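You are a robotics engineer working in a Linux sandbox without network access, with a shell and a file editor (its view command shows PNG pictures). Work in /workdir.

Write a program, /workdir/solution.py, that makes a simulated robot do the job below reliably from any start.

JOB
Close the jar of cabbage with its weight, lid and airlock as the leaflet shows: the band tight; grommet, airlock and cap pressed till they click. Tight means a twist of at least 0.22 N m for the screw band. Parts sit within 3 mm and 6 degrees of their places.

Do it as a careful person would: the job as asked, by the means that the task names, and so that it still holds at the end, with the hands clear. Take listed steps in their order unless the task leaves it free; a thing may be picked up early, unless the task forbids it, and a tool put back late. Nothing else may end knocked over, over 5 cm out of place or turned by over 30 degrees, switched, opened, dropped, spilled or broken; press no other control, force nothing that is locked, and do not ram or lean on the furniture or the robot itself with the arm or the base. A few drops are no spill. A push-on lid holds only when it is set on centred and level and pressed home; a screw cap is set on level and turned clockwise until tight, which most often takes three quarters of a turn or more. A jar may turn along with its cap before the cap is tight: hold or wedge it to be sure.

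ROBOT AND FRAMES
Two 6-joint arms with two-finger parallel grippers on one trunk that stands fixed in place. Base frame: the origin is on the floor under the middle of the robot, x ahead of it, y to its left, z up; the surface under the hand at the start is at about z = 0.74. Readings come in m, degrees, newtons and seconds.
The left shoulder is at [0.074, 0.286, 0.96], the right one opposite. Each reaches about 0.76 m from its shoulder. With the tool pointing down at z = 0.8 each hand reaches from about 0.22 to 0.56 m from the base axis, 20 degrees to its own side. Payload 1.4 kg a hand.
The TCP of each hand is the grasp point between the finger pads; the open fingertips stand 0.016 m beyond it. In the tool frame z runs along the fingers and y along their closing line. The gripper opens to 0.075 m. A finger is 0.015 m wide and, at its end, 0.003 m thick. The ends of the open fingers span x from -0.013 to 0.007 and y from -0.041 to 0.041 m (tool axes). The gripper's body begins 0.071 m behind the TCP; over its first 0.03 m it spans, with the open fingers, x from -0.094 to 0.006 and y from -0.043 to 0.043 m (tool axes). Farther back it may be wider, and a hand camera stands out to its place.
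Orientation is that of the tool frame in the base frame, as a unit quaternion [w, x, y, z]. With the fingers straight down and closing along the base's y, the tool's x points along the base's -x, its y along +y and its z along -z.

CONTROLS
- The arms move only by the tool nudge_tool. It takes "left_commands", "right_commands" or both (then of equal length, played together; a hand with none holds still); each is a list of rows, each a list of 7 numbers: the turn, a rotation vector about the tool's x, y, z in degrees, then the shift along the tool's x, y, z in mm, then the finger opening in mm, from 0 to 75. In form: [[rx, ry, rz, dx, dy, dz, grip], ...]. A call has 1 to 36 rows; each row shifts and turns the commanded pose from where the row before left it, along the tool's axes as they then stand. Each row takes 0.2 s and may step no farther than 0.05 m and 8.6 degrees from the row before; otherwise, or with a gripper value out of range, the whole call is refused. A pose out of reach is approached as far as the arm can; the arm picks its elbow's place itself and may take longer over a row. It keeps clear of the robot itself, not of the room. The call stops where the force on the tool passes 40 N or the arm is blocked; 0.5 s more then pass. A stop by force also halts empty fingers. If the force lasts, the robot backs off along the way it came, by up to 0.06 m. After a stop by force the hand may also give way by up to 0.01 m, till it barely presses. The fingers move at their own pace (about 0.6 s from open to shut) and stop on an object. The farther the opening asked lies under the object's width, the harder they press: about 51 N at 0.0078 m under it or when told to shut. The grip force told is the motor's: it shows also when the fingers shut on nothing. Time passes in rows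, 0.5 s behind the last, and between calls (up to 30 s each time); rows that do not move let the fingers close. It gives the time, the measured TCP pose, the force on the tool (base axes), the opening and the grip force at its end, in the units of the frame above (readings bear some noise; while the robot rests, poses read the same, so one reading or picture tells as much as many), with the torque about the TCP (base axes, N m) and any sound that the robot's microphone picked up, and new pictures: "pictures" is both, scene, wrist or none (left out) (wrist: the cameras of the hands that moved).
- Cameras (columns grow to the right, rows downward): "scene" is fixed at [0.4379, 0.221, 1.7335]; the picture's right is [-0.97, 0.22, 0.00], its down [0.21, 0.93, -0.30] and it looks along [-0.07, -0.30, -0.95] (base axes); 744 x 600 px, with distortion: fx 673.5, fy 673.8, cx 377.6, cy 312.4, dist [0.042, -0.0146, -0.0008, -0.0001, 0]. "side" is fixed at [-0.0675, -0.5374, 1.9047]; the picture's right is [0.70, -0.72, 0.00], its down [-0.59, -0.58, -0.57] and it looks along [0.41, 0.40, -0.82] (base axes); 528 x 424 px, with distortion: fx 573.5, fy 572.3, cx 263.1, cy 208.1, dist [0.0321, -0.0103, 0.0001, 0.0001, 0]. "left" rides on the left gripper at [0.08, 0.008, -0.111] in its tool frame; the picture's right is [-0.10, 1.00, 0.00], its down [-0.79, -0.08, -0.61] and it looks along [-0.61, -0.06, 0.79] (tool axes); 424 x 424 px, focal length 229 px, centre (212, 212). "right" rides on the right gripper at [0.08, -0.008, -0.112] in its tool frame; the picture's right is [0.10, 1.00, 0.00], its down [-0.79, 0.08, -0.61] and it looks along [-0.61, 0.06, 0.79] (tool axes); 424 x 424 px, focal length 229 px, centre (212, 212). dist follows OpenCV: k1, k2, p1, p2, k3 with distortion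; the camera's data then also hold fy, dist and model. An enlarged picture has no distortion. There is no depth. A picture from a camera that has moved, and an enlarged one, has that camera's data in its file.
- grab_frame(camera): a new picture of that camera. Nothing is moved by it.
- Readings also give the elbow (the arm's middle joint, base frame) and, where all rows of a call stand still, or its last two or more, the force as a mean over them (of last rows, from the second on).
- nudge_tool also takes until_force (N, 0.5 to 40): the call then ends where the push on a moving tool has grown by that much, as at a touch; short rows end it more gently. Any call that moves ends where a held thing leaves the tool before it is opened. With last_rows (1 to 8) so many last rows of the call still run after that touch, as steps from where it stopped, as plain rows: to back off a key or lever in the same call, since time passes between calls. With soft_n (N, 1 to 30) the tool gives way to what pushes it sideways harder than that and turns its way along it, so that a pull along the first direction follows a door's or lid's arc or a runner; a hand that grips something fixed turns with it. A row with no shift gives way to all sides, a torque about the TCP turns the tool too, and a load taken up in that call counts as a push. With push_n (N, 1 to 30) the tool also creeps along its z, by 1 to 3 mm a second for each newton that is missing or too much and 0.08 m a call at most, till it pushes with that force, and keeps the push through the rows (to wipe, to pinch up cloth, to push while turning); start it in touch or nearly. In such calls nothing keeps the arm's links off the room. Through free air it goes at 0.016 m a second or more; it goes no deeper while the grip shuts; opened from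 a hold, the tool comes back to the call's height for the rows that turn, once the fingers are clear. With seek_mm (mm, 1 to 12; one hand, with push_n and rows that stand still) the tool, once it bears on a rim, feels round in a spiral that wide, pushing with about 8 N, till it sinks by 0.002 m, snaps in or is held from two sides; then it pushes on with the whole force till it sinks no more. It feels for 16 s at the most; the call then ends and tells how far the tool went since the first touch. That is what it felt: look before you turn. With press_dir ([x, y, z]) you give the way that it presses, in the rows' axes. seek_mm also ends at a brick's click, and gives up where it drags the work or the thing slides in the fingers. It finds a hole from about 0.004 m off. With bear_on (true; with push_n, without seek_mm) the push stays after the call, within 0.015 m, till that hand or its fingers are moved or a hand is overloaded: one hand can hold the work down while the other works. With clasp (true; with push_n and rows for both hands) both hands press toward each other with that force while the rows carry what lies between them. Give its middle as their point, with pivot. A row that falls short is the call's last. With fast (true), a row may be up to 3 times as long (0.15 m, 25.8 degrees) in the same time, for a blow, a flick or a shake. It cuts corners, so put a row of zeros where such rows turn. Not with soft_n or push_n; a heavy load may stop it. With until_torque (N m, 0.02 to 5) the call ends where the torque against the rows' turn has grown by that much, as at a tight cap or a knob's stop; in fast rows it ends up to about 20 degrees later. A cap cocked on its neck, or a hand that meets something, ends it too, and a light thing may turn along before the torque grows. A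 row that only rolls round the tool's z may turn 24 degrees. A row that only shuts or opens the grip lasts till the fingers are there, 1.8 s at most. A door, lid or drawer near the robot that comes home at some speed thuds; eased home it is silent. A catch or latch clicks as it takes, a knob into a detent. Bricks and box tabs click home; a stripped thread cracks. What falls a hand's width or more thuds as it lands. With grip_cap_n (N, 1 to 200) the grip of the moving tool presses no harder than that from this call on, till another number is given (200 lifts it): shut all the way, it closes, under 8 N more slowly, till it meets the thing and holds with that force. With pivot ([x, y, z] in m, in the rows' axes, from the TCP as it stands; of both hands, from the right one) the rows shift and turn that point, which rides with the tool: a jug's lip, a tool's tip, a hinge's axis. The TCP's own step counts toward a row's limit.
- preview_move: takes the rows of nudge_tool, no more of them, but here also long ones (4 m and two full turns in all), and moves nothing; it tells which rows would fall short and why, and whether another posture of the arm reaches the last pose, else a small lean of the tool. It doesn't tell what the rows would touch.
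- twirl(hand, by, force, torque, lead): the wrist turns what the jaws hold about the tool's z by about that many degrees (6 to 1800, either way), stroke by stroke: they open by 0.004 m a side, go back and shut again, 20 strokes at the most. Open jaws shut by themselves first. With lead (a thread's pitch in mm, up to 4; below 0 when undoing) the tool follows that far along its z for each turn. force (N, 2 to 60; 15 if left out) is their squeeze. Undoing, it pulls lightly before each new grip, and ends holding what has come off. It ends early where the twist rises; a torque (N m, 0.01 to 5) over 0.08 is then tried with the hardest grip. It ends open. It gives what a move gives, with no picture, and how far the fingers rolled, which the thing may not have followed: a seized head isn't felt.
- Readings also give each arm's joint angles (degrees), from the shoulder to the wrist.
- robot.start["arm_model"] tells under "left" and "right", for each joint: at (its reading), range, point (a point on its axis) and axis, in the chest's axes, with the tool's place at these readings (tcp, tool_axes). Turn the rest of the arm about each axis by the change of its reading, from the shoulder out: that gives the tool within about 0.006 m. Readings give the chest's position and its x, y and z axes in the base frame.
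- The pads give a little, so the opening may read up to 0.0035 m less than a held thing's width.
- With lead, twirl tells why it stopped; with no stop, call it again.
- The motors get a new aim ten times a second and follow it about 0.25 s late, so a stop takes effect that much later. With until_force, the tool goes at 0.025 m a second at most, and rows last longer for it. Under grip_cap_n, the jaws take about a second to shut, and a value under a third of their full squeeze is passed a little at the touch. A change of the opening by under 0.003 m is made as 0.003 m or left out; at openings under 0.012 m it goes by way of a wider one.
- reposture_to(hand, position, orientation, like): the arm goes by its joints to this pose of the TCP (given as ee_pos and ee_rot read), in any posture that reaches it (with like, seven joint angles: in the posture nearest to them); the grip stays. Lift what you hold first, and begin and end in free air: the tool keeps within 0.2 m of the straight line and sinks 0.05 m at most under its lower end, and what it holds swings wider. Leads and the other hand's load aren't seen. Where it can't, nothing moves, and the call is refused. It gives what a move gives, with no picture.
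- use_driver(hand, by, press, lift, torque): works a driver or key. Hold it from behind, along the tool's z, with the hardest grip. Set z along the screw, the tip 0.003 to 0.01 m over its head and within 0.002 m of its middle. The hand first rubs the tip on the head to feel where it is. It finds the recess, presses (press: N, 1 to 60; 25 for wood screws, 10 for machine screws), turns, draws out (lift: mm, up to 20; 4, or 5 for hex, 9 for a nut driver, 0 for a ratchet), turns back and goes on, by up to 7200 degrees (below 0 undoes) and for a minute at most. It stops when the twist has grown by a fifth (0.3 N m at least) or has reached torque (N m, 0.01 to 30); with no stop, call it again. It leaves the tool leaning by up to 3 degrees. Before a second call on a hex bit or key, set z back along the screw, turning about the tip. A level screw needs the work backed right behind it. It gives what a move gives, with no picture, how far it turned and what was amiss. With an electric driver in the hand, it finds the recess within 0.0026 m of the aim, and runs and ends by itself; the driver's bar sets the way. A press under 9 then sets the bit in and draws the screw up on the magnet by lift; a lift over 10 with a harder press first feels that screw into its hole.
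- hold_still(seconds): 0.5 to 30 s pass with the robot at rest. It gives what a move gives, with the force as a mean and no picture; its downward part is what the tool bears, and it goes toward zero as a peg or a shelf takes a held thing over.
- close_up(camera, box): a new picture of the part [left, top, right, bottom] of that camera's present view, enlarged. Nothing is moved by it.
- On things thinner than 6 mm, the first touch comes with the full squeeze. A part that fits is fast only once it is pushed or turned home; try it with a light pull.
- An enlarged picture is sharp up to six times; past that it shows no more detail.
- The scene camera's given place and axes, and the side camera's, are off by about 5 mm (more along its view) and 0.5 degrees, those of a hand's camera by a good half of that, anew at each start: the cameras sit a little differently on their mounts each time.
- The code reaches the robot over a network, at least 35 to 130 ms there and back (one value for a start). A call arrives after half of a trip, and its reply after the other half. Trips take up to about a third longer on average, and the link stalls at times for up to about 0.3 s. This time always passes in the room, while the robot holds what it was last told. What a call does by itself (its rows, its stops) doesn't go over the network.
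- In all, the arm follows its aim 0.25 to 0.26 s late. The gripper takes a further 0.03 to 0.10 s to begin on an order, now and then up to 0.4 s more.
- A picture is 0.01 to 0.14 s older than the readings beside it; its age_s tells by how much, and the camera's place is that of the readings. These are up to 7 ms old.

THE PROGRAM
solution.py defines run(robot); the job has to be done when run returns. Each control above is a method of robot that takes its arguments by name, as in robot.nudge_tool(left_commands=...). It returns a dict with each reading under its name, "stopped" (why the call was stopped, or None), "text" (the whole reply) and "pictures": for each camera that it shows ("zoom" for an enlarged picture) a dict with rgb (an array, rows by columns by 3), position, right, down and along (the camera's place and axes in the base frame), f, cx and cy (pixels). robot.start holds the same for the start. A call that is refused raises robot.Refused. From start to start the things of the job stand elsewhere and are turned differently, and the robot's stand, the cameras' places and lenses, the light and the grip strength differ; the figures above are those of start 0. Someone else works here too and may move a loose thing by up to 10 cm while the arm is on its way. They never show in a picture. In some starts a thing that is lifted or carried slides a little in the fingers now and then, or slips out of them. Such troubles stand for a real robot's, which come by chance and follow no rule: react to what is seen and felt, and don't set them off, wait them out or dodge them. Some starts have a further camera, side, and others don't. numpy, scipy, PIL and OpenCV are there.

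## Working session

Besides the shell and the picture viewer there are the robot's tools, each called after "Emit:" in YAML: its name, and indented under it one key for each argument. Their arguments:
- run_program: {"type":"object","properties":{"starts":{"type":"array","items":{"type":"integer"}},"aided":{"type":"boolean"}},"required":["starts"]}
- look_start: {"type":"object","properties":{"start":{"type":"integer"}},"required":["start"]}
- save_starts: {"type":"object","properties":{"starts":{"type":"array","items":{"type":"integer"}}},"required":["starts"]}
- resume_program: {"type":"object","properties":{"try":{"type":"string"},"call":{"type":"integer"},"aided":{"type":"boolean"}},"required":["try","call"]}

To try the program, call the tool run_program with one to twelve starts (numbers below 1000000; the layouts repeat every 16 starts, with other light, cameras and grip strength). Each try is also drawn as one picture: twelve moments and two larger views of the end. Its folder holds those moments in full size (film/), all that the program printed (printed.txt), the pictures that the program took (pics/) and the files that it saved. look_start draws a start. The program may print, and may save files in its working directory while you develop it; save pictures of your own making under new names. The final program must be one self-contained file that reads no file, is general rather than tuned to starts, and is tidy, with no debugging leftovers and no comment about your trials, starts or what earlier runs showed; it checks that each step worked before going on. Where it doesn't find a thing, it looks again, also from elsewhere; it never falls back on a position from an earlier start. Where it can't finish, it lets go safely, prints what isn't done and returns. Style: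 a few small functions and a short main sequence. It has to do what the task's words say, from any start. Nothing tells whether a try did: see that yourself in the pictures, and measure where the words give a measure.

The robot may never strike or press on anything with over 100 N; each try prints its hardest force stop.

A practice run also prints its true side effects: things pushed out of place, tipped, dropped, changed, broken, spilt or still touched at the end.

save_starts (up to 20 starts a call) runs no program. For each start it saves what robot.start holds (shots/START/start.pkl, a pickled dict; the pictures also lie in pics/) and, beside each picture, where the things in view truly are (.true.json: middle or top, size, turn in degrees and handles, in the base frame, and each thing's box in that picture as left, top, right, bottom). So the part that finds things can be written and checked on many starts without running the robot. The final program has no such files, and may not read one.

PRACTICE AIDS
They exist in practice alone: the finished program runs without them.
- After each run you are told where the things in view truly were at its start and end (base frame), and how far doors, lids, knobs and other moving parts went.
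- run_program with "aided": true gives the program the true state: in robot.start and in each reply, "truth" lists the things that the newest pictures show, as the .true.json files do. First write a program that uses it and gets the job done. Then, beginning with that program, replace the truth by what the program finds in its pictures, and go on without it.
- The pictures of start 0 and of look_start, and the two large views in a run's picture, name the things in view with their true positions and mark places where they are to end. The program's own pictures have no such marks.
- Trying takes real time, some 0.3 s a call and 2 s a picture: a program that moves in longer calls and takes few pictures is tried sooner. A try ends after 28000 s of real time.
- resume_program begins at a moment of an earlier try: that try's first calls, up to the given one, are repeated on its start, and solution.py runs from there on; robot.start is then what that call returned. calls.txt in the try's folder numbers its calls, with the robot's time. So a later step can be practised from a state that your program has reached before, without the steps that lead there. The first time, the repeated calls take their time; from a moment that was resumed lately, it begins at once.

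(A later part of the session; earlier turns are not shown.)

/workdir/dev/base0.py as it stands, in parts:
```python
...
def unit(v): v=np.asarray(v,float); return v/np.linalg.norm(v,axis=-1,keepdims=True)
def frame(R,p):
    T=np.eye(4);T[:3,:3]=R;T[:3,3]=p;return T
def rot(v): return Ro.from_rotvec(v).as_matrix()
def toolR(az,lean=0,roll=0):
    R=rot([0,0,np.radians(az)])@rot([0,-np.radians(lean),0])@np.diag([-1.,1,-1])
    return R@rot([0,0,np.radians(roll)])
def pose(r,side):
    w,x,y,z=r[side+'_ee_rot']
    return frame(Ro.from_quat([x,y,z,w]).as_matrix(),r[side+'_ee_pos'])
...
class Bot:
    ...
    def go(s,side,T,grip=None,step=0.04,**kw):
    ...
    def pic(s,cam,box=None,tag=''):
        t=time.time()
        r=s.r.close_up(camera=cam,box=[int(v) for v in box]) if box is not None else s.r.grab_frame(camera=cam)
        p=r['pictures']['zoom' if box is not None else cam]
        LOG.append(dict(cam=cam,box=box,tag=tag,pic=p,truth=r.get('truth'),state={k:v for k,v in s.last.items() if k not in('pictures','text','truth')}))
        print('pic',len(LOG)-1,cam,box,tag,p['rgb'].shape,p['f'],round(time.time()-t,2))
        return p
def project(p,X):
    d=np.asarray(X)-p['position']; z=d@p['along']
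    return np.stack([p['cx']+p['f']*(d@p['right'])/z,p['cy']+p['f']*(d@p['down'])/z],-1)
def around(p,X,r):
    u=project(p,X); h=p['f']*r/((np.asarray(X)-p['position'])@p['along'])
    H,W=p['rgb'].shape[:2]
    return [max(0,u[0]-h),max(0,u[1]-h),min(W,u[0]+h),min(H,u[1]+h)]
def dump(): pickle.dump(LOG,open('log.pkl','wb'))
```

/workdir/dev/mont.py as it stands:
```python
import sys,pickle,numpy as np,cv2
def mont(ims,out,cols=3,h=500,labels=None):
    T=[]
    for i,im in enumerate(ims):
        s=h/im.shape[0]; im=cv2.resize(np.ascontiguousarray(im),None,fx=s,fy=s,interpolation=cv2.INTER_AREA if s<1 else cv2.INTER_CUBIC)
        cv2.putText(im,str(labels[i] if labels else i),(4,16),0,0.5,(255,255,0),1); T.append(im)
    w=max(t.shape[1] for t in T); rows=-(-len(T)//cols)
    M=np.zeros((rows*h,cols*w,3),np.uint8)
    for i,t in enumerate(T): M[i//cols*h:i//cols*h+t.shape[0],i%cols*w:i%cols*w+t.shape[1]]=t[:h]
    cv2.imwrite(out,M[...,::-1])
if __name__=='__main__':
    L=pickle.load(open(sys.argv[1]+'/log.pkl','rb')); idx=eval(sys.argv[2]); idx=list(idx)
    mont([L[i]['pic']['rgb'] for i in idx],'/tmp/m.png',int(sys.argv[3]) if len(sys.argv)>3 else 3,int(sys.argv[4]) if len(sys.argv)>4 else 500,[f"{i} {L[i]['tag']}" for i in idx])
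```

View /tmp/m.png

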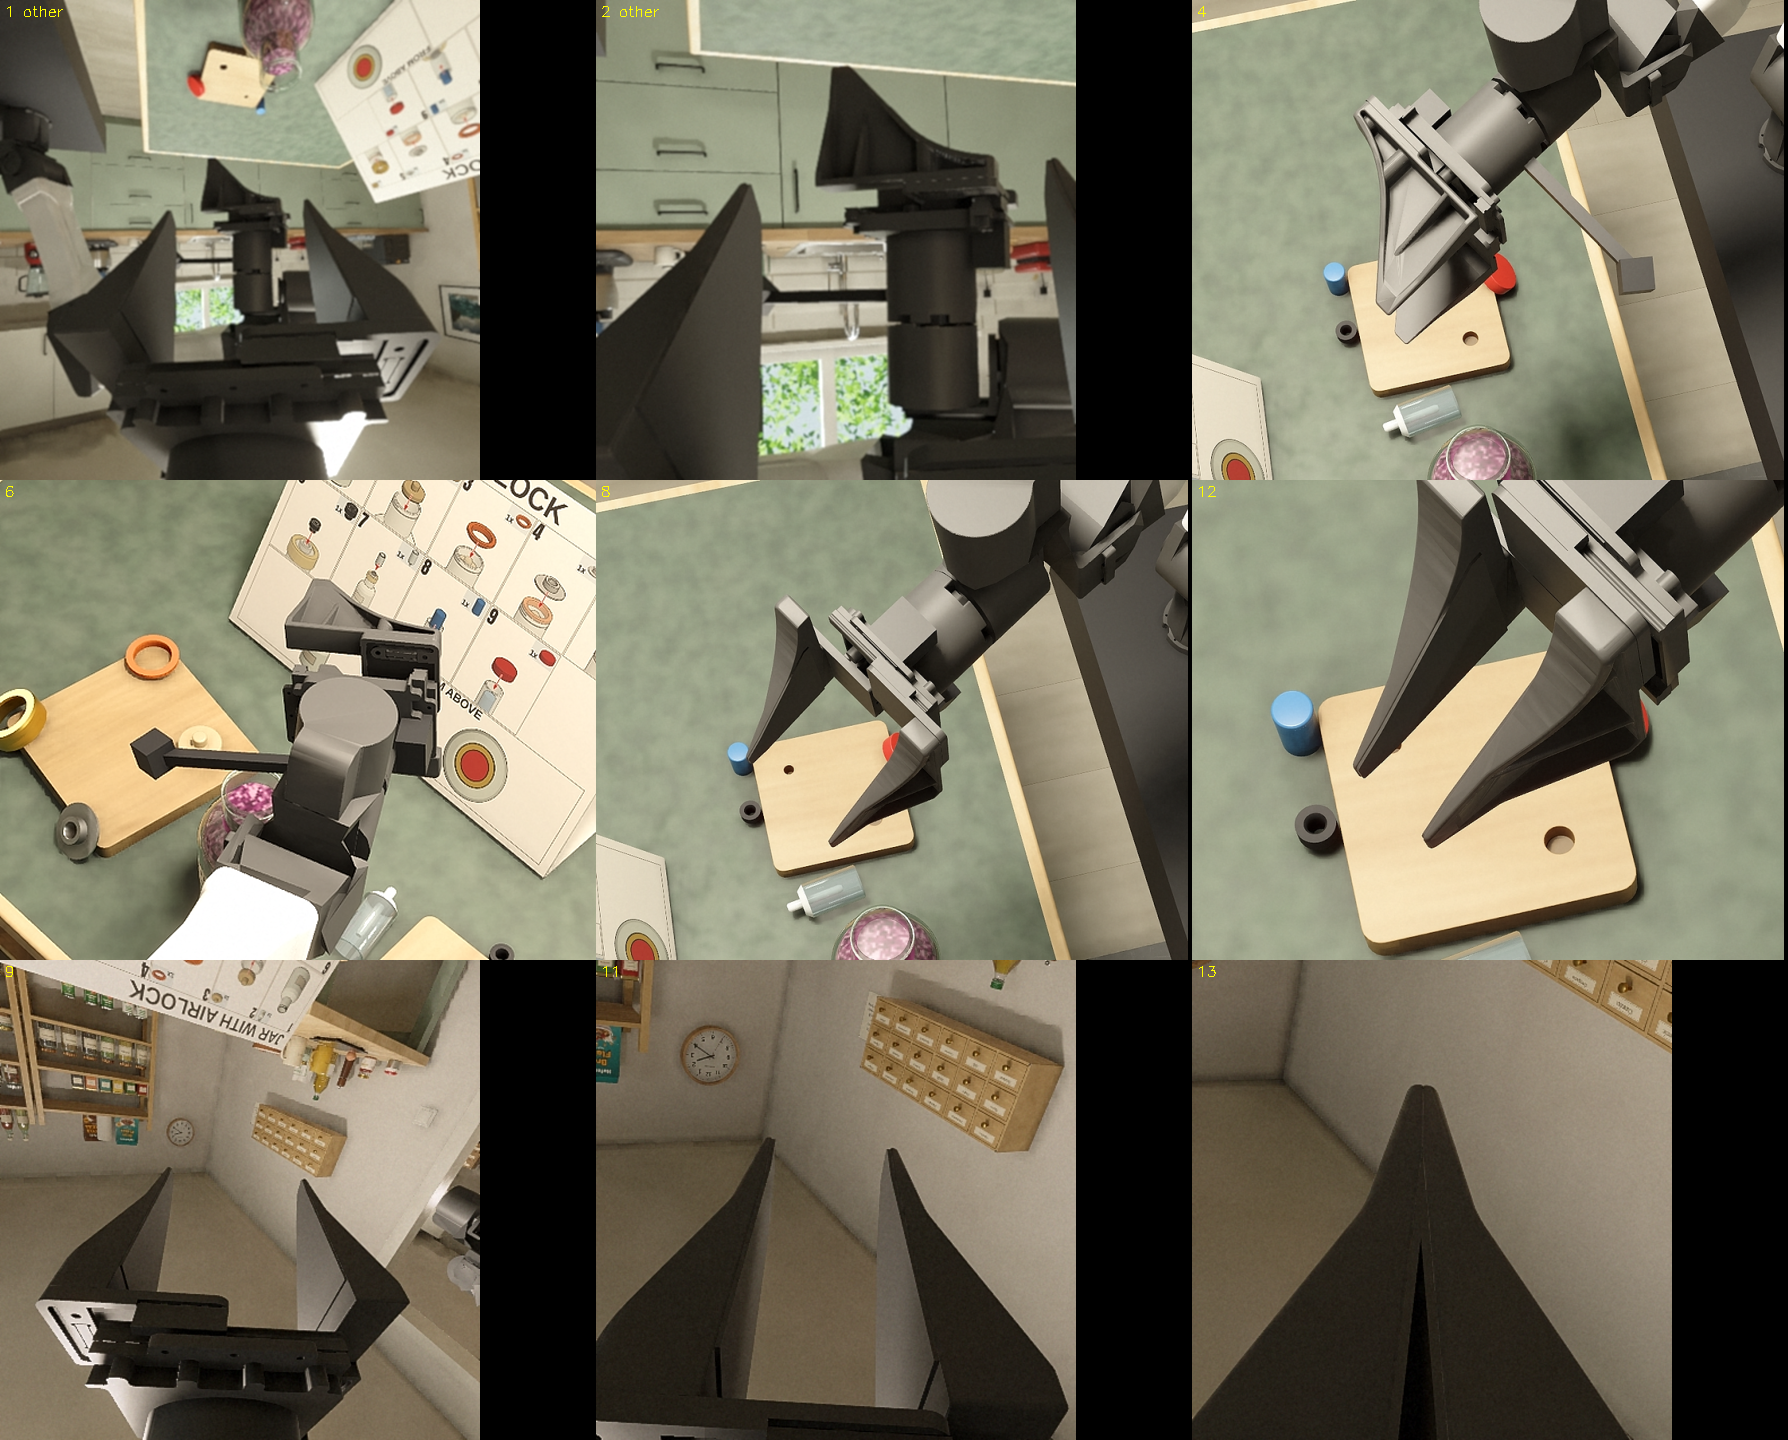

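```bash
cd /workdir/dev; cat > t1.py <<'E'
from base0 import *
from mont import mont
L=pickle.load(open('../runs/004_start0/log.pkl','rb'))
ims=[]
def plane_view(e,T,origin,ua,va,lo,hi,sc=4000):
    p=e['pic']
    us=np.arange(lo[0],hi[0],1/sc); vs=np.arange(lo[1],hi[1],1/sc)
    U,V=np.meshgrid(us,vs)
    X=np.array(origin)+U[...,None]*ua+V[...,None]*va
    uv=project(p,X@T[:3,:3].T+T[:3,3]).astype(np.float32)
    im=cv2.remap(p['rgb'],uv[...,0],uv[...,1],cv2.INTER_CUBIC)
    im=(255*(im/255.)**0.6).astype(np.uint8)
    for u in np.arange(np.ceil(lo[0]*50)/50,hi[0],0.02):
        x=int((u-lo[0])*sc); cv2.line(im,(x,0),(x,im.shape[0]),(255,255,0) if abs(u)<1e-6 else (0,160,255),1); cv2.putText(im,f'{u*1000:.0f}',(x,30),0,0.45,(255,255,255))
    for v in np.arange(np.ceil(lo[1]*50)/50,hi[1],0.02):
        y=int((v-lo[1])*sc); cv2.line(im,(0,y),(im.shape[1],y),(255,255,0) if abs(v)<1e-6 else (0,160,255),1); cv2.putText(im,f'{v*1000:.0f}',(0,y),0,0.45,(255,255,255))
    return im
ex,ey,ez=np.eye(3)
e=L[4];T=pose(e['state'],'right'); s=np.sign(T[2,1])
ims.append(plane_view(e,T,[0,0.04*s,0],ex,ez,(-0.12,-0.2),(0.12,0.04)))
e=L[8];T=pose(e['state'],'right')
ims.append(plane_view(e,T,[-0.02,0,0],ey,ez,(-0.12,-0.2),(0.12,0.04)))
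mont(ims,'/tmp/m.png',2,900)
E
python3 t1.py
```

```text
(no output)
```

View /tmp/m.png

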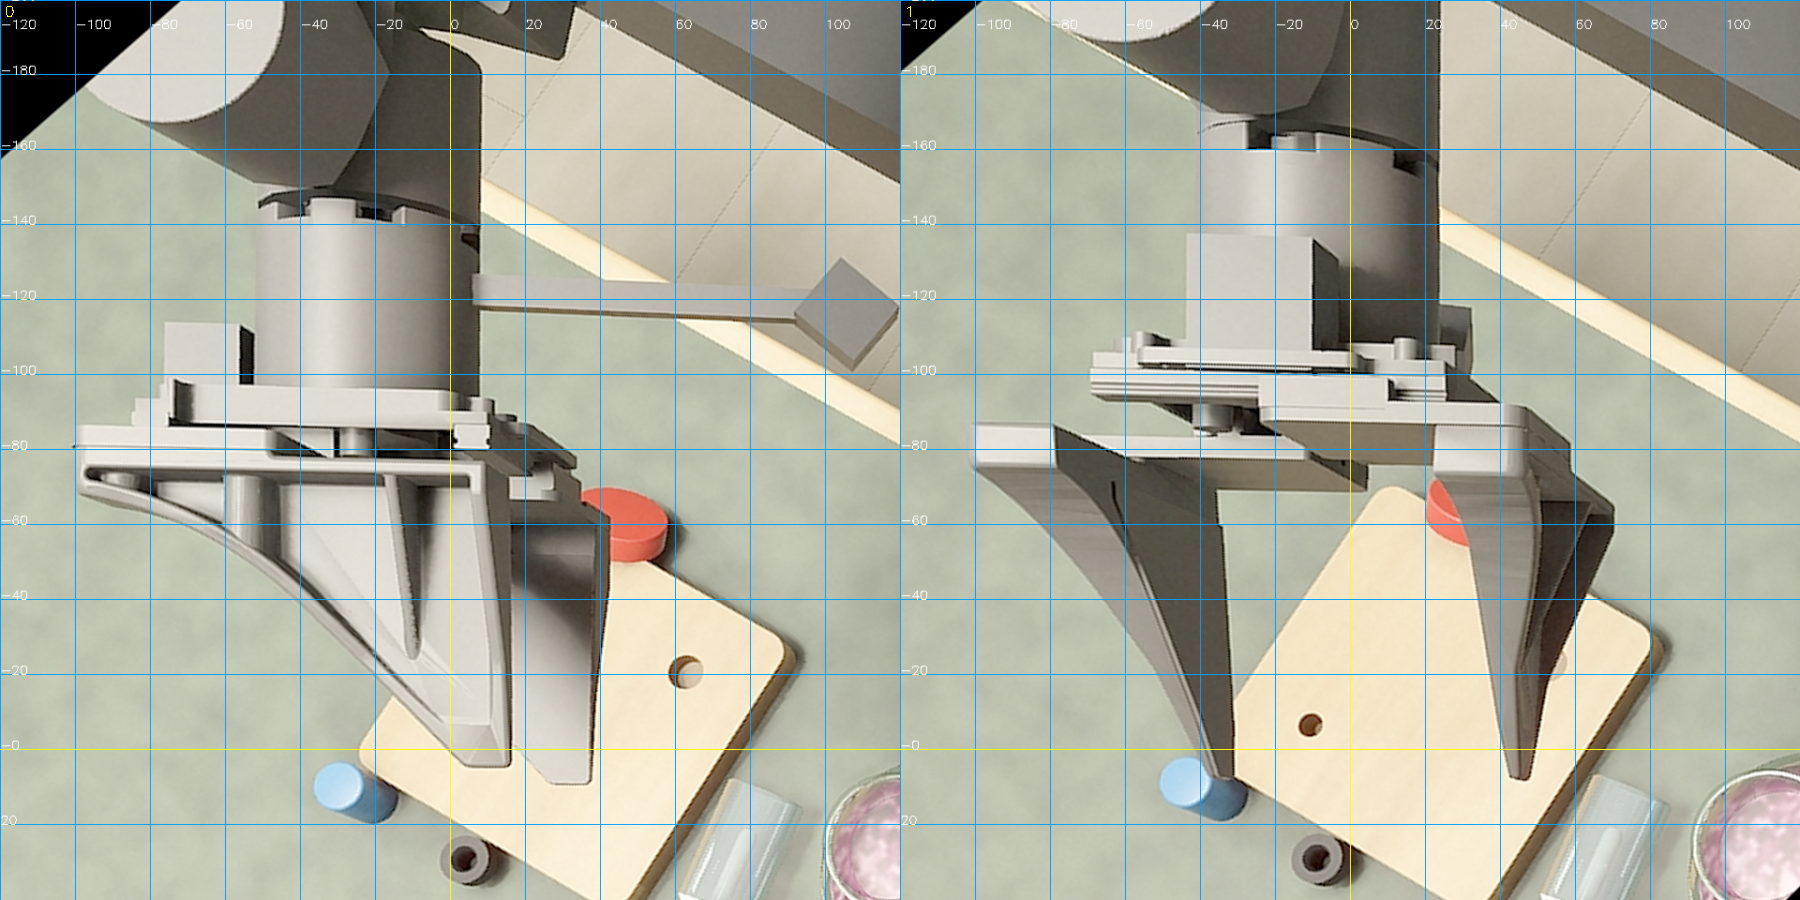

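```bash
cd /workdir/dev; cat > ik0.py <<'E'
SIDE={'left':1,'right':-1}
LIM=np.radians([[-140,140],[-88,118],[16,175],[-88,88],[-88,88],[-118,118]])
L1,L2,DEL=0.264,np.hypot(.245,.06),np.arctan2(.06,.245)
def ik(side,T):
    T=np.asarray(T); x,z,p=T[...,:3,0],T[...,:3,2],T[...,:3,3]
    W=p-0.044*x-0.1663*z-[0.06,0.3*SIDE[side],0.96]
    az=np.arctan2(W[...,1],W[...,0]); c,s=np.cos(az),np.sin(az)
    zr,zl=c*z[...,0]+s*z[...,1],c*z[...,1]-s*z[...,0]
    xr,xl=c*x[...,0]+s*x[...,1],c*x[...,1]-s*x[...,0]
    phi=np.arctan2(-z[...,2],zr); yaw=np.arcsin(np.clip(zl,-1,1))
    f=xr*np.cos(phi)-x[...,2]*np.sin(phi); u=xr*np.sin(phi)+x[...,2]*np.cos(phi)
    roll=np.arctan2(xl*np.cos(yaw)-f*np.sin(yaw),-u)
    r=np.hypot(W[...,0],W[...,1])-0.02-0.074*np.cos(phi); h=W[...,2]+0.074*np.sin(phi)
    cb=(r*r+h*h-L1*L1-L2*L2)/(2*L1*L2); b=np.arccos(np.clip(cb,-1,1))
    j2=np.arctan2(r,h)-np.arctan2(L2*np.sin(b),L1+L2*np.cos(b))
    return np.stack([az,j2,b+DEL,phi-j2-b-DEL+np.pi/2,yaw,roll],-1)
def margin(q): return np.degrees(np.minimum(q-LIM[:,0],LIM[:,1]-q).min(-1))
def fk(side,q):
    az,j2,j3,j4,yaw,roll=q; Z=rot([0,0,az]); a=j2+j3-np.pi/2; phi=a+j4
    W=np.array([0.06,0.3*SIDE[side],0.96])+Z@(np.array([0.02,0,0])+rot([0,j2,0])@[0,0,L1]+rot([0,a,0])@[.245,0,.06]+rot([0,phi,0])@[.074,0,0])
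    R=Z@rot([0,phi,0])@rot([0,0,yaw])@rot([roll,0,0])@np.array([[0,0,1],[0,1,0],[-1,0,0]])
    return frame(R,W+R@[0.044,0,0.1663])
def joints(r,side):
    j=np.radians(r[side+'_joint angles']); s=SIDE[side]
    return np.array([-s*j[0],j[1],j[3],j[4],s*(j[5]-np.pi/2),-s*j[6]])
E
cat > t2.py <<'E'
exec(open('base0.py').read()+open('ik0.py').read())
L=pickle.load(open('../runs/004_start0/log.pkl','rb'))
for i in (0,1,3,7):
  for side in SIDE:
    st=L[i]['state'];T=pose(st,side)
    print(np.degrees(ik(side,T)),np.degrees(joints(st,side)),(fk(side,joints(st,side))-T)[:3,3]*1000)
# reach: minimal lean by distance & height
for z in (0.76,0.91,0.95,1.0):
  print(z,[(d,[l for l in range(-40,101,5) if margin(ik('right',frame(toolR(0,l),[0.06+d,-0.3,z])))>4][::1000000]+[l for l in range(-40,101,5) if margin(ik('right',frame(toolR(0,l),[0.06+d,-0.3,z])))>4][-1:]) for d in (0.22,0.3,0.4,0.45,0.5,0.55,0.6,0.67)])
E
python3 t2.py
cat base0.py ik0.py > ../solution.py; cat >> ../solution.py <<'E'
CAMDIR=unit([-0.61,0,0.79]); CAMP=np.array([0.08,0,-0.111])
def run(robot):
    b=Bot(robot)
    tr={t['name']:np.array(t['centre']) for t in robot.start['truth']}
    home={k:frame(toolR(40*SIDE[k],10),[0.25,0.52*SIDE[k],1.03]) for k in SIDE}
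    for k in SIDE: b.go(k,home[k])
    s=b.pic('scene',tag='scene')
    for n in tr:
        if 'leaflet' in n: continue
        b.pic('scene',around(s,tr[n],0.13 if 'board' in n else 0.09),tag=n)
    jar=tr['fermenting jar']
    def ok(side,T):
        if margin(ik(side,T))<5: return False
        P=np.array([[0,.04,.016],[0,-.04,.016],[-.1,.06,-.06],[-.1,-.06,-.06],[0,.06,-.06],[0,-.06,-.06],[.1,0,-.11],[.04,0,-.12],[-.05,0,-.05]])@T[:3,:3].T+T[:3,3]
        return not np.any((np.hypot(*(P-jar)[:,:2].T)<0.085)&(P[:,2]<0.93)) and P[:,2].min()>0.80
    for side,names in (('left',['clay weight','sealing ring','pierced lid','screw band','fermenting jar']),('right',['float bell','rubber grommet','airlock body','airlock cap','fermenting jar'])):
        for n in names:
            X=tr[n].copy()
            if 'jar' in n: X[2]=0.895
            az0=np.degrees(np.arctan2(X[1]-0.3*SIDE[side],X[0]-0.06))
            k=0
            for lean,daz,d in [(0,0,.08),(20,0,.11),(10,50,.08),(10,-50,.08),(35,0,.15),(25,30,.12),(25,-30,.12),(45,0,.1),(40,20,.18)]:
                R=toolR(az0+daz,lean)
                v=unit(CAMDIR+[0.12,0,0.09])
                T=frame(R,X-R@(CAMP+v*(0.137+d)))
                if not ok(side,T) or k>=4: continue
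                k+=1
                U=b.cmd[side].copy(); U[2,3]=max(U[2,3],0.98)
                V=T.copy(); V[2,3]=max(V[2,3],0.98)
                for W in (U,V):
                    while margin(ik(side,W))<2: W[:3,3]-=0.01*unit(W[:3,3]-[0.06,0.3*SIDE[side],W[2,3]])
                    b.go(side,W)
                b.go(side,T); b.go(side,T)
                p=b.pic(side,tag='wide')
                b.pic(side,around(p,X,0.06),tag=n)
        U=b.cmd[side].copy(); U[2,3]=max(U[2,3],0.98); b.go(side,U)
        b.go(side,home[side])
    dump()
E
```

```text
[-12.5484  -0.9932  91.3329  69.0645 -21.1573  43.0544] [-12.6  -1.   91.3  69.  -21.1  43.1] [ 0.3359 -0.1715  0.2386]
[26.8334 23.6593 71.1476 84.9689 -0.0481 -2.6013] [26.8 23.7 71.  85.1 -0.  -2.6] [ 0.0197 -0.0492  0.4063]
[-31.717  -12.927   94.292   56.1476 -28.0397  27.0234] [-31.8 -12.9  94.3  56.1 -28.   27. ] [-0.0656 -0.3955 -0.1177]
[26.8442 23.7367 71.0604 84.9791 -0.0484 -2.4507] [26.8 23.8 71.  85.1 -0.  -2.6] [-0.1168 -0.3171 -0.0385]
[ 8.8125  9.7515 89.578  80.4621 -0.1492  9.2705] [ 8.8  9.8 89.5 80.5 -0.1  9.2] [0.1612 0.0551 0.1039]
[ 16.378  -10.8037 132.2125 -20.7735  13.4012  87.7247] [ 16.4 -10.9 132.3 -20.9  13.4  87.7] [-0.3865  0.055   0.4572]
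[ 8.8432  9.78   89.5445 80.4671 -0.1491  9.1867] [ 8.8  9.8 89.5 80.5 -0.1  9.2] [ 0.0612 -0.0449  0.1039]
[ 25.3862 -12.8201 124.8226 -11.3261   4.6187  -0.4453] [ 25.4 -12.8 124.7 -11.1   4.5  -0.4] [ 0.0739 -0.1894 -0.0282]
0.76 [(0.22, [-40, 30]), (0.3, [-35, 55]), (0.4, [-15, 65]), (0.45, [-5, 70]), (0.5, [5, 75]), (0.55, [15, 80]), (0.6, [30, 90]), (0.67, [45, 100])]
0.91 [(0.22, [-30, 60]), (0.3, [-15, 65]), (0.4, [-5, 85]), (0.45, [5, 85]), (0.5, [15, 90]), (0.55, [25, 95]), (0.6, [35, 100]), (0.67, [50, 100])]
0.95 [(0.22, [-15, 70]), (0.3, [-10, 75]), (0.4, [0, 90]), (0.45, [10, 90]), (0.5, [20, 95]), (0.55, [30, 100]), (0.6, [40, 100]), (0.67, [55, 100])]
1.0 [(0.22, [-5, 80]), (0.3, [0, 85]), (0.4, [10, 95]), (0.45, [15, 100]), (0.5, [25, 100]), (0.55, [35, 100]), (0.6, [45, 100]), (0.67, [60, 100])]
```

Emit:
run_program:
  starts: [15,31,2]
  aided: true

```text
start 15: the program ran to its end; ended at 230 s after 258 calls; force stops 0; side effects: none; picture: runs/005_start15/film.png
truly, at the start (base frame, m): fermenting jar middle [0.426, -0.081, 0.821], turned -82.0 degrees; clay weight middle [0.476, 0.055, 0.761], turned 19.0 degrees; sealing ring middle [0.44, 0.172, 0.762], turned -78.0 degrees; pierced lid middle [0.347, 0.063, 0.766], turned 138.0 degrees; float bell middle [0.263, -0.205, 0.756], turned -144.0 degrees; screw band middle [0.31, 0.21, 0.761], turned -141.0 degrees; rubber grommet middle [0.312, -0.229, 0.758], turned -82.0 degrees; airlock body middle [0.394, -0.29, 0.781], turned -82.0 degrees; airlock cap middle [0.331, -0.284, 0.764], turned -29.0 degrees; airlock board middle [0.353, -0.26, 0.749], turned -82.0 degrees; lid board middle [0.42, 0.146, 0.749], turned -78.0 degrees; airlock leaflet middle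 [0.697, -0.101, 0.873], turned -76.0 degrees
truly, at the end (base frame, m): fermenting jar middle [0.426, -0.081, 0.821], turned -82.0 degrees; clay weight middle [0.476, 0.055, 0.761], turned 19.0 degrees; sealing ring middle [0.44, 0.172, 0.762], turned -78.0 degrees; pierced lid middle [0.347, 0.063, 0.766], turned 138.0 degrees; float bell middle [0.263, -0.205, 0.756], turned -144.0 degrees; screw band middle [0.31, 0.21, 0.761], turned -141.0 degrees; rubber grommet middle [0.312, -0.229, 0.758], turned -82.0 degrees; airlock body middle [0.394, -0.29, 0.781], turned -82.0 degrees; airlock cap middle [0.331, -0.284, 0.764], turned -29.0 degrees; lid board middle [0.42, 0.146, 0.749], turned -78.0 degrees; airlock board middle [0.353, -0.26, 0.749], turned -82.0 degrees
, -25.6] t 218.4 0.54
pic 86 right None wide (424, 424, 3) 228.8 0.45
pic 87 right [np.float64(177.1868185462327), np.float64(4.283111288262482), np.float64(273.6156131199214), np.float64(100.71190586195121)] fermenting jar (424, 424, 3) 1010.4 0.4
go right [ 0.4198 -0.1194  0.98  ] err mm [-64.7483  33.0835 166.5   ] deg [  7.7715 -20.3107 -16.4116] F [-1.9, -0.3, -2.3] None q [41.7, 15.4, 0.0, 49.1, 87.3, 96.1, -25.6] t 219.3 0.5
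go right [ 0.3893 -0.0683  0.98  ] err mm [-40.9679   5.7765 161.9   ] deg [ -2.6505 -21.4555  40.1413] F [-0.6, -1.8, -2.3] None q [43.5, 18.3, 0.0, 45.6, 87.9, 103.7, 18.3] t 221.3 1.19
go right [ 0.3893 -0.0683  0.9679] err mm [-36.1679   9.4765 158.7817] deg [ -2.8986 -20.811   40.1257] F [0.9, 1.8, 0.9] None q [43.4, 17.6, 0.0, 50.7, 84.1, 103.8, 18.3] t 222.1 0.47
go right [ 0.3893 -0.0683  0.9679] err mm [-36.1679   9.5765 158.7817] deg [ -2.8986 -20.811   40.1257] F [0.8, 1.2, 1.7] None q [43.4, 17.6, 0.0, 50.7, 84.2, 103.8, 18.3] t 222.8 0.47
pic 88 right None wide (424, 424, 3) 228.8 0.39
pic 89 right [np.float64(139.30518081197113), 0, np.float64(237.7814033019519), np.float64(96.06172754753968)] fermenting jar (424, 424, 3) 989.8 0.32
go right [ 0.3893 -0.0683  0.98  ] err mm [-41.9679   5.9765 164.4   ] deg [ -2.3545 -21.8807  40.0567] F [-1.0, -1.8, -2.1] None q [43.6, 17.9, 0.0, 45.7, 87.7, 103.8, 18.4] t 223.8 0.48
go right [ 0.3153 -0.1473  0.98  ] err mm [ 31.3229 -21.8478 152.2   ] deg [ -2.7678 -21.9369  39.4123] F [0.9, 1.6, 1.7] None q [16.4, -17.0, 0.0, 94.4, 59.1, 63.3, -49.7] t 226.0 1.25
go right [ 0.3153 -0.1473  0.9752] err mm [ 31.1229 -22.0478 150.1945] deg [ -2.9196 -21.3508  39.7705] F [0.2, -0.4, -0.4] None q [16.4, -17.0, 0.0, 95.7, 58.6, 63.3, -50.0] t 226.7 0.48
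go right [ 0.3153 -0.1473  0.9752] err mm [ 31.1229 -22.0478 150.1945] deg [ -2.8939 -21.3003  39.6195] F [0.7, 1.2, 0.5] None q [16.4, -17.0, 0.0, 95.7, 58.6, 63.3, -49.9] t 227.5 0.47
pic 90 right None wide (424, 424, 3) 228.8 0.41
pic 91 right [np.float64(193.09499949302156), 0, np.float64(293.67014160815904), np.float64(76.26493643428296)] fermenting jar (424, 424, 3) 970.0 0.4
go right [ 0.3153 -0.1473  0.98  ] err mm [ 30.3229 -22.5478 145.9   ] deg [ -2.9249 -21.2001  39.6437] F [0.2, -0.3, -0.8] None q [16.4, -17.0, 0.0, 95.5, 59.0, 63.3, -50.0] t 228.4 0.5
go right [ 0.25 -0.52  1.03] err mm [181.3 177.4 147. ] deg [ -5.9228 -34.4038  73.3117] F [-0.4, 0.1, -0.1] None q [-14.7, 15.3, 0.0, 44.0, 87.8, 61.7, -42.1] t 230.1 1.32

start 31: the program ran to its end; ended at 236 s after 258 calls; force stops 0; side effects: none; picture: runs/005_start31/film.png
truly, at the start (base frame, m): fermenting jar middle [0.426, -0.081, 0.821], turned -82.0 degrees; clay weight middle [0.476, 0.055, 0.761], turned 19.0 degrees; sealing ring middle [0.44, 0.172, 0.762], turned -78.0 degrees; pierced lid middle [0.347, 0.064, 0.766], turned 138.0 degrees; float bell middle [0.263, -0.204, 0.756], turned -143.0 degrees; screw band middle [0.309, 0.21, 0.761], turned -141.0 degrees; rubber grommet middle [0.312, -0.229, 0.758], turned -82.0 degrees; airlock body middle [0.394, -0.29, 0.781], turned -82.0 degrees; airlock cap middle [0.331, -0.284, 0.764], turned -29.0 degrees; airlock board middle [0.353, -0.26, 0.749], turned -82.0 degrees; lid board middle [0.42, 0.146, 0.749], turned -78.0 degrees; airlock leaflet middle [0.697, -0.101, 0.873], turned -76.0 degrees
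truly, at the end (base frame, m): fermenting jar middle [0.426, -0.081, 0.821], turned -82.0 degrees; clay weight middle [0.476, 0.055, 0.761], turned 19.0 degrees; sealing ring middle [0.44, 0.172, 0.762], turned -78.0 degrees; pierced lid middle [0.347, 0.064, 0.766], turned 138.0 degrees; float bell middle [0.263, -0.204, 0.756], turned -143.0 degrees; screw band middle [0.309, 0.21, 0.761], turned -141.0 degrees; rubber grommet middle [0.312, -0.229, 0.758], turned -82.0 degrees; airlock body middle [0.394, -0.29, 0.781], turned -82.0 degrees; airlock cap middle [0.331, -0.284, 0.764], turned -29.0 degrees; lid board middle [0.42, 0.146, 0.749], turned -78.0 degrees; airlock board middle [0.353, -0.26, 0.749], turned -82.0 degrees
 None wide (424, 424, 3) 228.8 0.41
pic 87 right [np.float64(173.04254203534856), np.float64(6.262929775515957), np.float64(270.3223290629104), np.float64(103.54271680307777)] fermenting jar (424, 424, 3) 1000.0 0.33
go right [ 0.4198 -0.1194  0.98  ] err mm [-66.5483  40.2835 160.5   ] deg [  6.2077 -20.0134 -12.2021] F [-0.6, -0.1, -1.1] None q [43.1, 16.3, 0.0, 49.2, 87.6, 96.3, -28.6] t 224.2 0.49
go right [ 0.3893 -0.0683  0.98  ] err mm [-45.2679  18.1765 156.4   ] deg [ -2.3959 -21.2853  37.5829] F [-1.2, -2.7, -2.3] None q [45.5, 19.3, 0.0, 45.7, 87.7, 105.4, 22.7] t 226.4 1.25
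go right [ 0.3893 -0.0683  0.9679] err mm [-40.3679  21.5765 150.9817] deg [ -2.9384 -20.2182  37.6515] F [2.0, 1.3, 1.7] None q [45.4, 19.0, 0.0, 50.6, 84.4, 105.4, 22.6] t 227.2 0.69
go right [ 0.3893 -0.0683  0.9679] err mm [-40.4679  21.5765 150.8817] deg [ -2.9384 -20.2182  37.6515] F [1.0, 1.7, 0.6] None q [45.4, 19.0, 0.0, 50.6, 84.4, 105.4, 22.6] t 228.1 0.48
pic 88 right None wide (424, 424, 3) 228.8 0.34
pic 89 right [np.float64(130.84188401220965), np.float64(5.455538474571448), np.float64(229.18938029005992), np.float64(103.80303475242172)] fermenting jar (424, 424, 3) 979.8 0.28
go right [ 0.3893 -0.0683  0.98  ] err mm [-44.8679  18.4765 154.8   ] deg [ -2.5113 -21.2661  37.5733] F [-0.9, -0.7, -1.1] None q [45.5, 19.3, 0.0, 46.0, 87.6, 105.4, 22.6] t 229.0 0.49
go right [ 0.3153 -0.1473  0.98  ] err mm [ 20.8229  -9.3478 143.6   ] deg [ -2.8839 -20.9527  36.9491] F [-0.4, 0.9, 0.1] None q [21.3, -19.1, 0.0, 98.0, 56.1, 68.4, -43.6] t 231.3 1.32
go right [ 0.3153 -0.1473  0.9752] err mm [ 21.8229  -9.4478 145.8945] deg [ -3.112  -20.8349  37.2063] F [0.1, 0.0, 0.2] None q [21.3, -19.1, 0.0, 98.6, 55.7, 68.3, -43.9] t 232.1 0.47
go right [ 0.3153 -0.1473  0.9752] err mm [ 21.8229  -9.4478 145.8945] deg [ -3.112  -20.8349  37.2063] F [-0.8, 1.6, 1.3] None q [21.2, -19.1, 0.0, 98.6, 55.7, 68.3, -43.9] t 232.8 0.47
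pic 90 right None wide (424, 424, 3) 228.8 0.43
pic 91 right [np.float64(184.55640678128302), 0, np.float64(287.1907480165436), np.float64(74.70783783056353)] fermenting jar (424, 424, 3) 941.7 0.33
go right [ 0.3153 -0.1473  0.98  ] err mm [ 20.3229  -9.6478 140.5   ] deg [ -3.0727 -20.5521  37.2233] F [-0.2, 0.0, -1.6] None q [21.3, -19.1, 0.0, 98.5, 56.1, 68.3, -43.9] t 233.8 0.57
go right [ 0.25 -0.52  1.03] err mm [174.6 166.6 145.8] deg [ -5.7084 -32.4614  66.6032] F [-2.6, 1.2, -2.3] None q [-15.9, 14.2, 0.0, 45.3, 87.2, 64.4, -36.7] t 235.8 1.16

start 2: the program ran to its end; ended at 248 s after 258 calls; force stops 0; side effects: none; picture: runs/005_start2/film.png
truly, at the start (base frame, m): fermenting jar middle [0.453, -0.108, 0.821], turned -89.0 degrees; clay weight middle [0.51, 0.065, 0.768], turned -31.0 degrees; sealing ring middle [0.483, 0.199, 0.762], turned -89.0 degrees; pierced lid middle [0.411, 0.071, 0.766], turned 32.0 degrees; float bell middle [0.423, -0.174, 0.751], turned 180.0 degrees; screw band middle [0.376, 0.155, 0.768], turned 89.0 degrees; rubber grommet middle [0.349, -0.221, 0.748], turned 137.0 degrees; airlock body middle [0.505, -0.376, 0.757], turned -99.0 degrees; airlock cap middle [0.366, -0.327, 0.757], turned 32.0 degrees; airlock board middle [0.43, -0.26, 0.749], turned -90.0 degrees; lid board middle [0.438, 0.152, 0.749], turned -89.0 degrees
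truly, at the end (base frame, m): fermenting jar middle [0.453, -0.108, 0.821], turned -89.0 degrees; clay weight middle [0.51, 0.065, 0.768], turned -31.0 degrees; sealing ring middle [0.483, 0.199, 0.762], turned -89.0 degrees; pierced lid middle [0.411, 0.071, 0.766], turned 32.0 degrees; float bell middle [0.423, -0.174, 0.751], turned 180.0 degrees; screw band middle [0.376, 0.155, 0.768], turned 89.0 degrees; rubber grommet middle [0.349, -0.221, 0.748], turned 137.0 degrees; airlock body middle [0.505, -0.376, 0.757], turned -99.0 degrees; airlock cap middle [0.366, -0.327, 0.757], turned 32.0 degrees; airlock board middle [0.43, -0.26, 0.749], turned -90.0 degrees
33.4, 0.0, 62.3, 78.0, 82.6, -51.4] t 233.1 0.67
pic 86 right None wide (424, 424, 3) 228.8 0.6
pic 87 right [np.float64(148.6292009109561), np.float64(111.64393752194931), np.float64(275.4840593351403), np.float64(238.49879594613353)] fermenting jar (424, 424, 3) 763.8 0.44
go right [ 0.4436 -0.1457  0.98  ] err mm [0.0794 0.8248 2.6   ] deg [-0.2224 -0.3401 -0.5132] F [-1.6, 0.0, -1.1] None q [23.7, 33.7, 0.0, 59.2, 80.8, 82.6, -51.4] t 234.1 0.58
go right [ 0.4175 -0.0922  0.98  ] err mm [ 2.3229 -0.8878  2.    ] deg [ 0.1759 -0.0226 -0.6063] F [-1.8, -1.7, -2.0] None q [28.2, 34.0, 0.0, 58.8, 81.0, 97.7, 52.4] t 237.8 2.06
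go right [ 0.4175 -0.0922  0.9679] err mm [ 2.4229 -0.5878  2.0817] deg [ 0.1918  0.1009 -0.4726] F [1.5, 0.8, 0.2] None q [28.2, 33.7, 0.0, 62.0, 78.2, 97.7, 52.4] t 238.5 0.48
go right [ 0.4175 -0.0922  0.9679] err mm [ 2.3229 -0.5878  1.9817] deg [ 0.1918  0.1009 -0.4726] F [1.1, 0.3, 0.4] None q [28.2, 33.7, 0.0, 62.0, 78.2, 97.7, 52.4] t 239.5 0.51
pic 88 right None wide (424, 424, 3) 228.8 0.42
pic 89 right [np.float64(145.08245790897894), np.float64(109.05997056218693), np.float64(273.6241728462837), np.float64(237.60168549949168)] fermenting jar (424, 424, 3) 757.8 0.42
go right [ 0.4175 -0.0922  0.98  ] err mm [ 2.1229 -0.7878  1.8   ] deg [ 0.0544  0.0032 -0.5044] F [-0.5, 0.2, -0.4] None q [28.3, 34.0, 0.0, 58.9, 81.0, 97.8, 52.4] t 240.4 0.49
go right [ 0.3371 -0.1646  0.98  ] err mm [2.1346 3.7398 1.5   ] deg [-0.4283 -0.0381 -0.8596] F [1.0, 1.2, 1.1] None q [27.0, -13.5, 0.0, 120.1, 38.5, 91.3, 1.2] t 242.6 1.27
go right [ 0.3371 -0.1646  0.9752] err mm [0.9346 1.6398 0.4945] deg [-0.6499  0.2824 -0.7879] F [0.5, 0.6, 0.4] None q [26.8, -13.4, 0.0, 121.4, 37.6, 91.2, 1.0] t 243.4 0.5
go right [ 0.3371 -0.1646  0.9752] err mm [0.9346 1.6398 0.3945] deg [-0.6499  0.2824 -0.7879] F [-0.1, 1.1, -0.5] None q [26.8, -13.4, 0.0, 121.4, 37.6, 91.2, 1.0] t 244.1 0.47
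pic 90 right None wide (424, 424, 3) 228.8 0.41
pic 91 right [np.float64(159.8113231915322), np.float64(129.2729816614647), np.float64(257.1426662236843), np.float64(226.60432469361677)] fermenting jar (424, 424, 3) 989.8 0.34
go right [ 0.3371 -0.1646  0.98  ] err mm [ 0.6346  1.4398 -4.4   ] deg [-0.6747  0.389  -0.7804] F [0.7, 0.3, 0.2] None q [26.8, -13.5, 0.0, 121.3, 37.7, 91.2, 1.0] t 245.1 0.49
go right [ 0.25 -0.52  1.03] err mm [-1.   4.9  1.3] deg [ 0.0224 -0.2752 -0.2736] F [-0.7, 1.2, -1.2] None q [-48.5, 4.5, 0.0, 87.3, 78.2, 88.3, -8.0] t 247.8 1.85
```

```bash
ls /workdir/runs; ls -la --time-style=full-iso /workdir/runs/*/log.pkl /workdir/solution.py
```

```text
002_start13
004_start0
005_start15
005_start2
005_start31
-rw-r--r-- 1 agent agent 12416579 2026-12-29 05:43:46.641413470 +0000 /workdir/runs/004_start0/log.pkl
-rw-r--r-- 1 agent agent 59538066 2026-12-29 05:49:06.369425156 +0000 /workdir/runs/005_start15/log.pkl
-rw-r--r-- 1 agent agent 59548594 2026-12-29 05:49:15.933425505 +0000 /workdir/runs/005_start2/log.pkl
-rw-r--r-- 1 agent agent 59538394 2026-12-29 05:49:07.405425194 +0000 /workdir/runs/005_start31/log.pkl
-rw-r--r-- 1 agent agent     6396 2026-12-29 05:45:20.305416893 +0000 /workdir/solution.py
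```

```bash
cd /workdir; grep -n "^go" runs/005_start15/printed.txt | python3 -c "
import sys,re
prev=None;n=0
for l in sys.stdin:
    e=[float(v) for v in re.search(r'err mm \[(.*?)\]',l).group(1).split()]
    if max(map(abs,e))>9:
        if n==0: print(prev,end='')
        print(l,end=''); n+=1
        if n>3: break
    prev=l
"; python3 dev/mont.py runs/005_start2 "range(13,52,2)" 5 380; df -h /workdir | tail -1
```

```text
94:go left [0.2407 0.2349 0.98  ] err mm [1.1769 0.1603 1.8   ] deg [-0.1358 -0.2215 -0.2263] F [0.6, 0.0, 1.4] None q [19.6, -26.9, 0.0, 124.5, 62.1, 89.8, -0.4] t 81.6 0.84
95:go left [0.2407 0.2349 0.8457] err mm [ 0.7769 -0.3397 74.2078] deg [-0.1358 -0.2215 -0.2263] F [0.9, -0.2, 0.8] None q [19.7, -26.7, 0.0, 138.5, 47.9, 89.8, -0.3] t 82.5 0.72
96:go left [0.2407 0.2349 0.8457] err mm [ 0.7769 -0.3397 74.2078] deg [-0.1162 -0.2248 -0.3375] F [0.3, -0.3, -0.1] None q [19.7, -26.7, 0.0, 138.5, 47.9, 89.8, -0.3] t 83.3 0.78
99:go left [0.2407 0.2349 0.98  ] err mm [-0.2231  0.4603 68.1   ] deg [-0.1132  0.024  -0.1025] F [-1.5, 0.2, -0.6] None q [19.6, -23.6, 0.0, 107.2, 76.4, 89.8, -0.3] t 84.8 0.97
100:go left [0.2764 0.1904 0.98  ] err mm [-0.7032  1.1547 71.3   ] deg [-0.1107  0.2363 -0.4252] F [0.1, 1.1, -0.9] None q [23.8, -4.1, 0.0, 91.0, 87.2, 97.8, 53.2] t 87.0 1.52
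/dev/vda        252G  1.8G   80G   3% /
```

View /tmp/m.png

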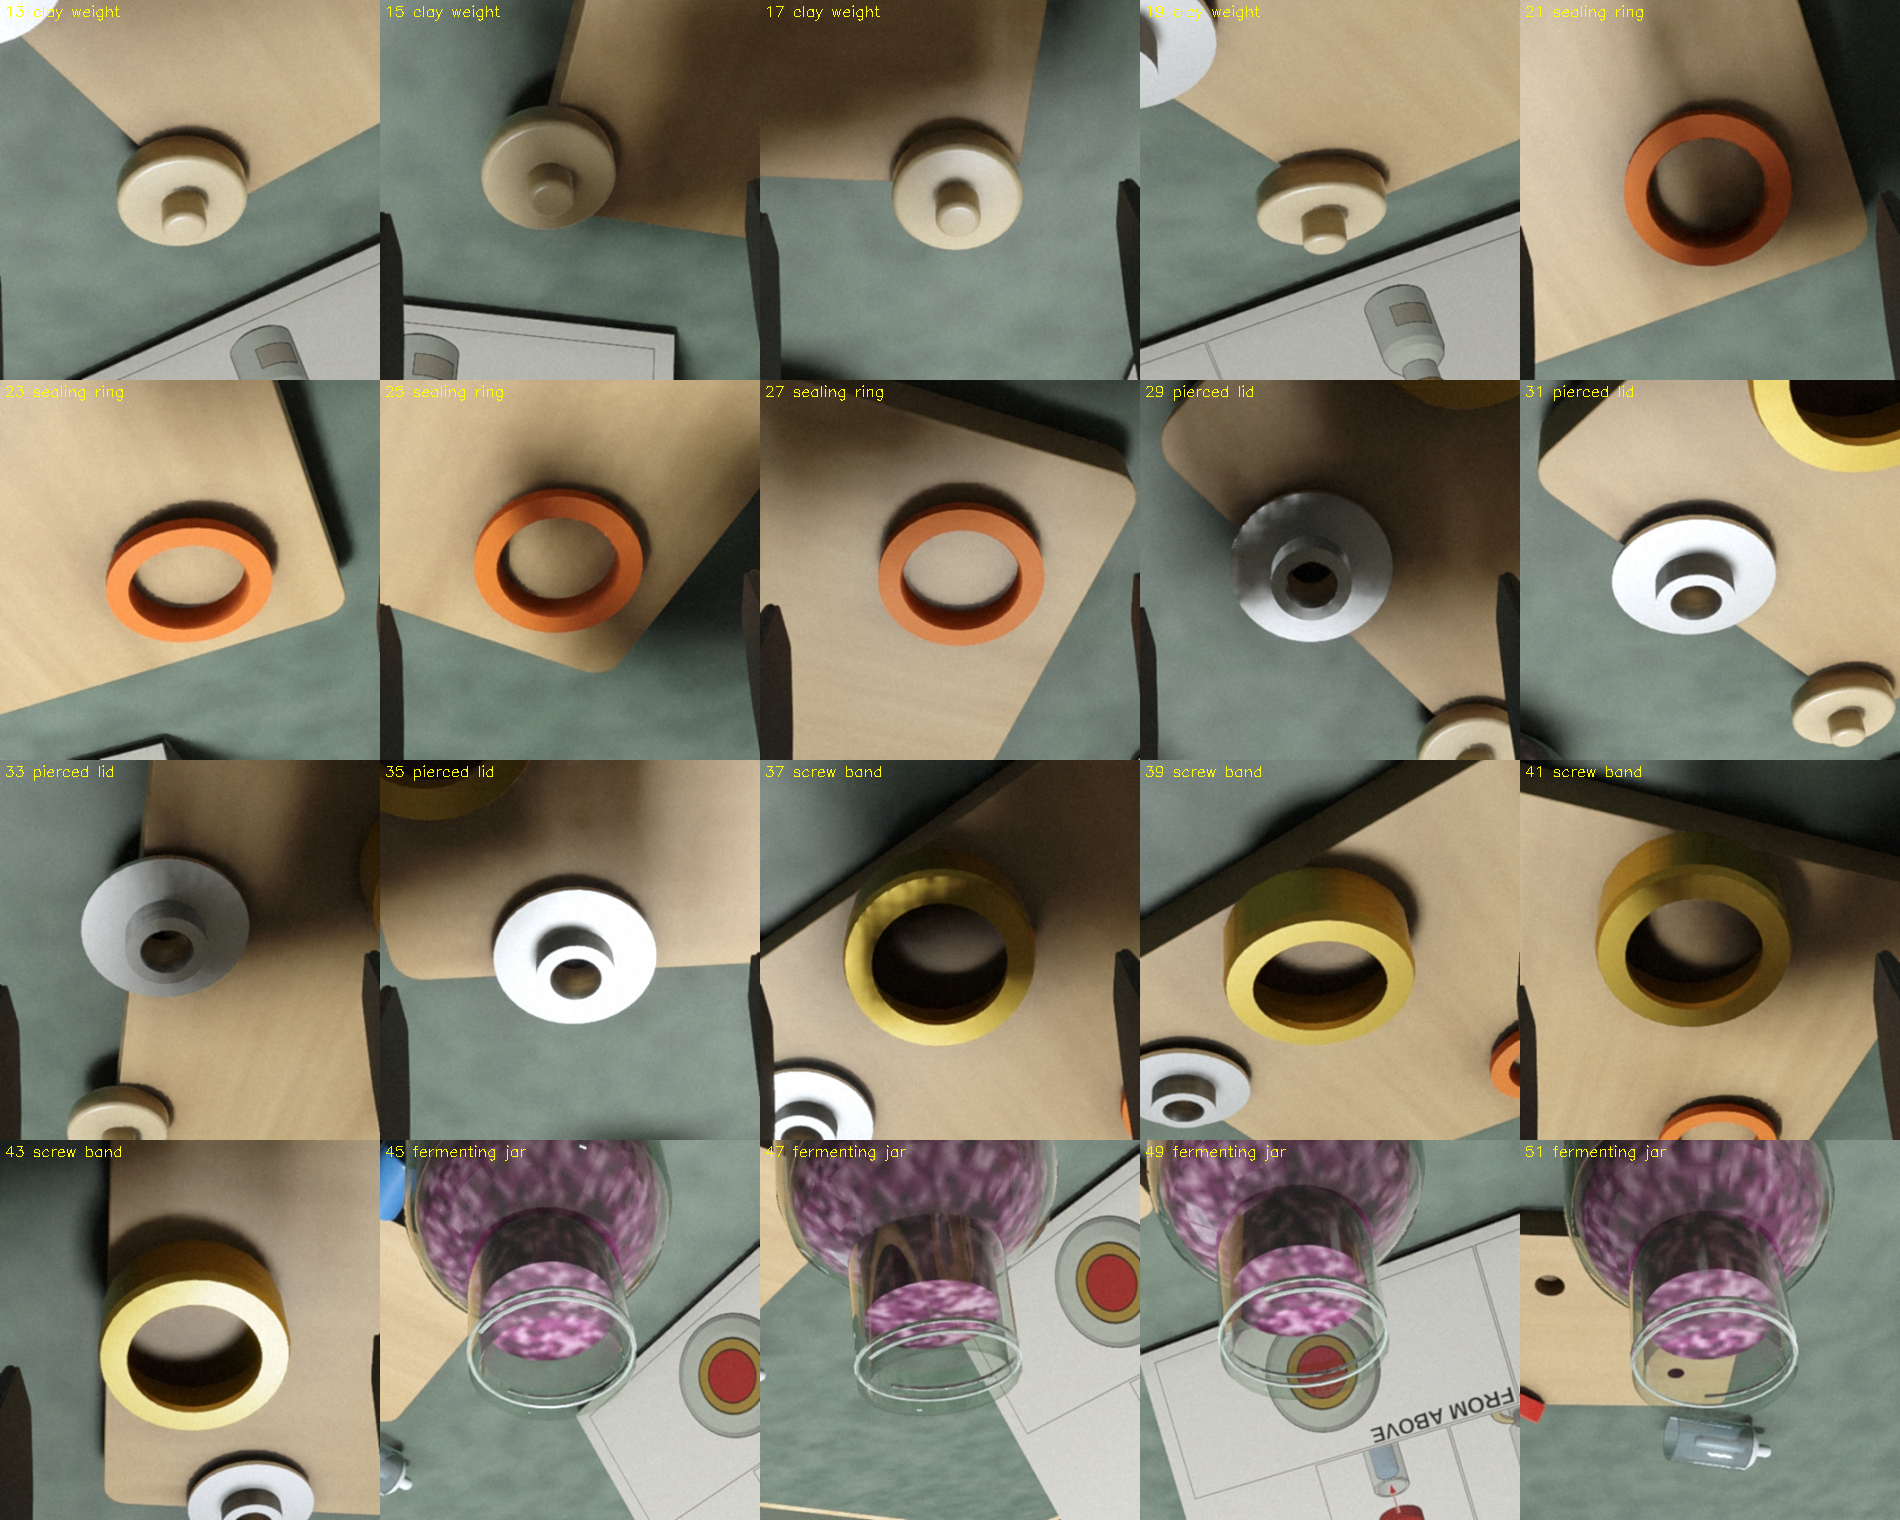

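```bash
cd /workdir; python3 - <<'E'
import sys; sys.path.insert(0,'dev')
from mont import *
L=pickle.load(open('runs/005_start2/log.pkl','rb'));M=pickle.load(open('runs/005_start15/log.pkl','rb'))
ims=[L[i]['pic']['rgb'][::-1,::-1][70:-70,70:-70] for i in list(range(53,84,2))]
ims+=[e['pic']['rgb'][100:-100,170:-170] for e in M[1:13] if e['tag'] in('airlock body','clay weight','screw band','airlock cap')]
mont(ims,'/tmp/m.png',5,380)
E
```

```text
(no output)
```

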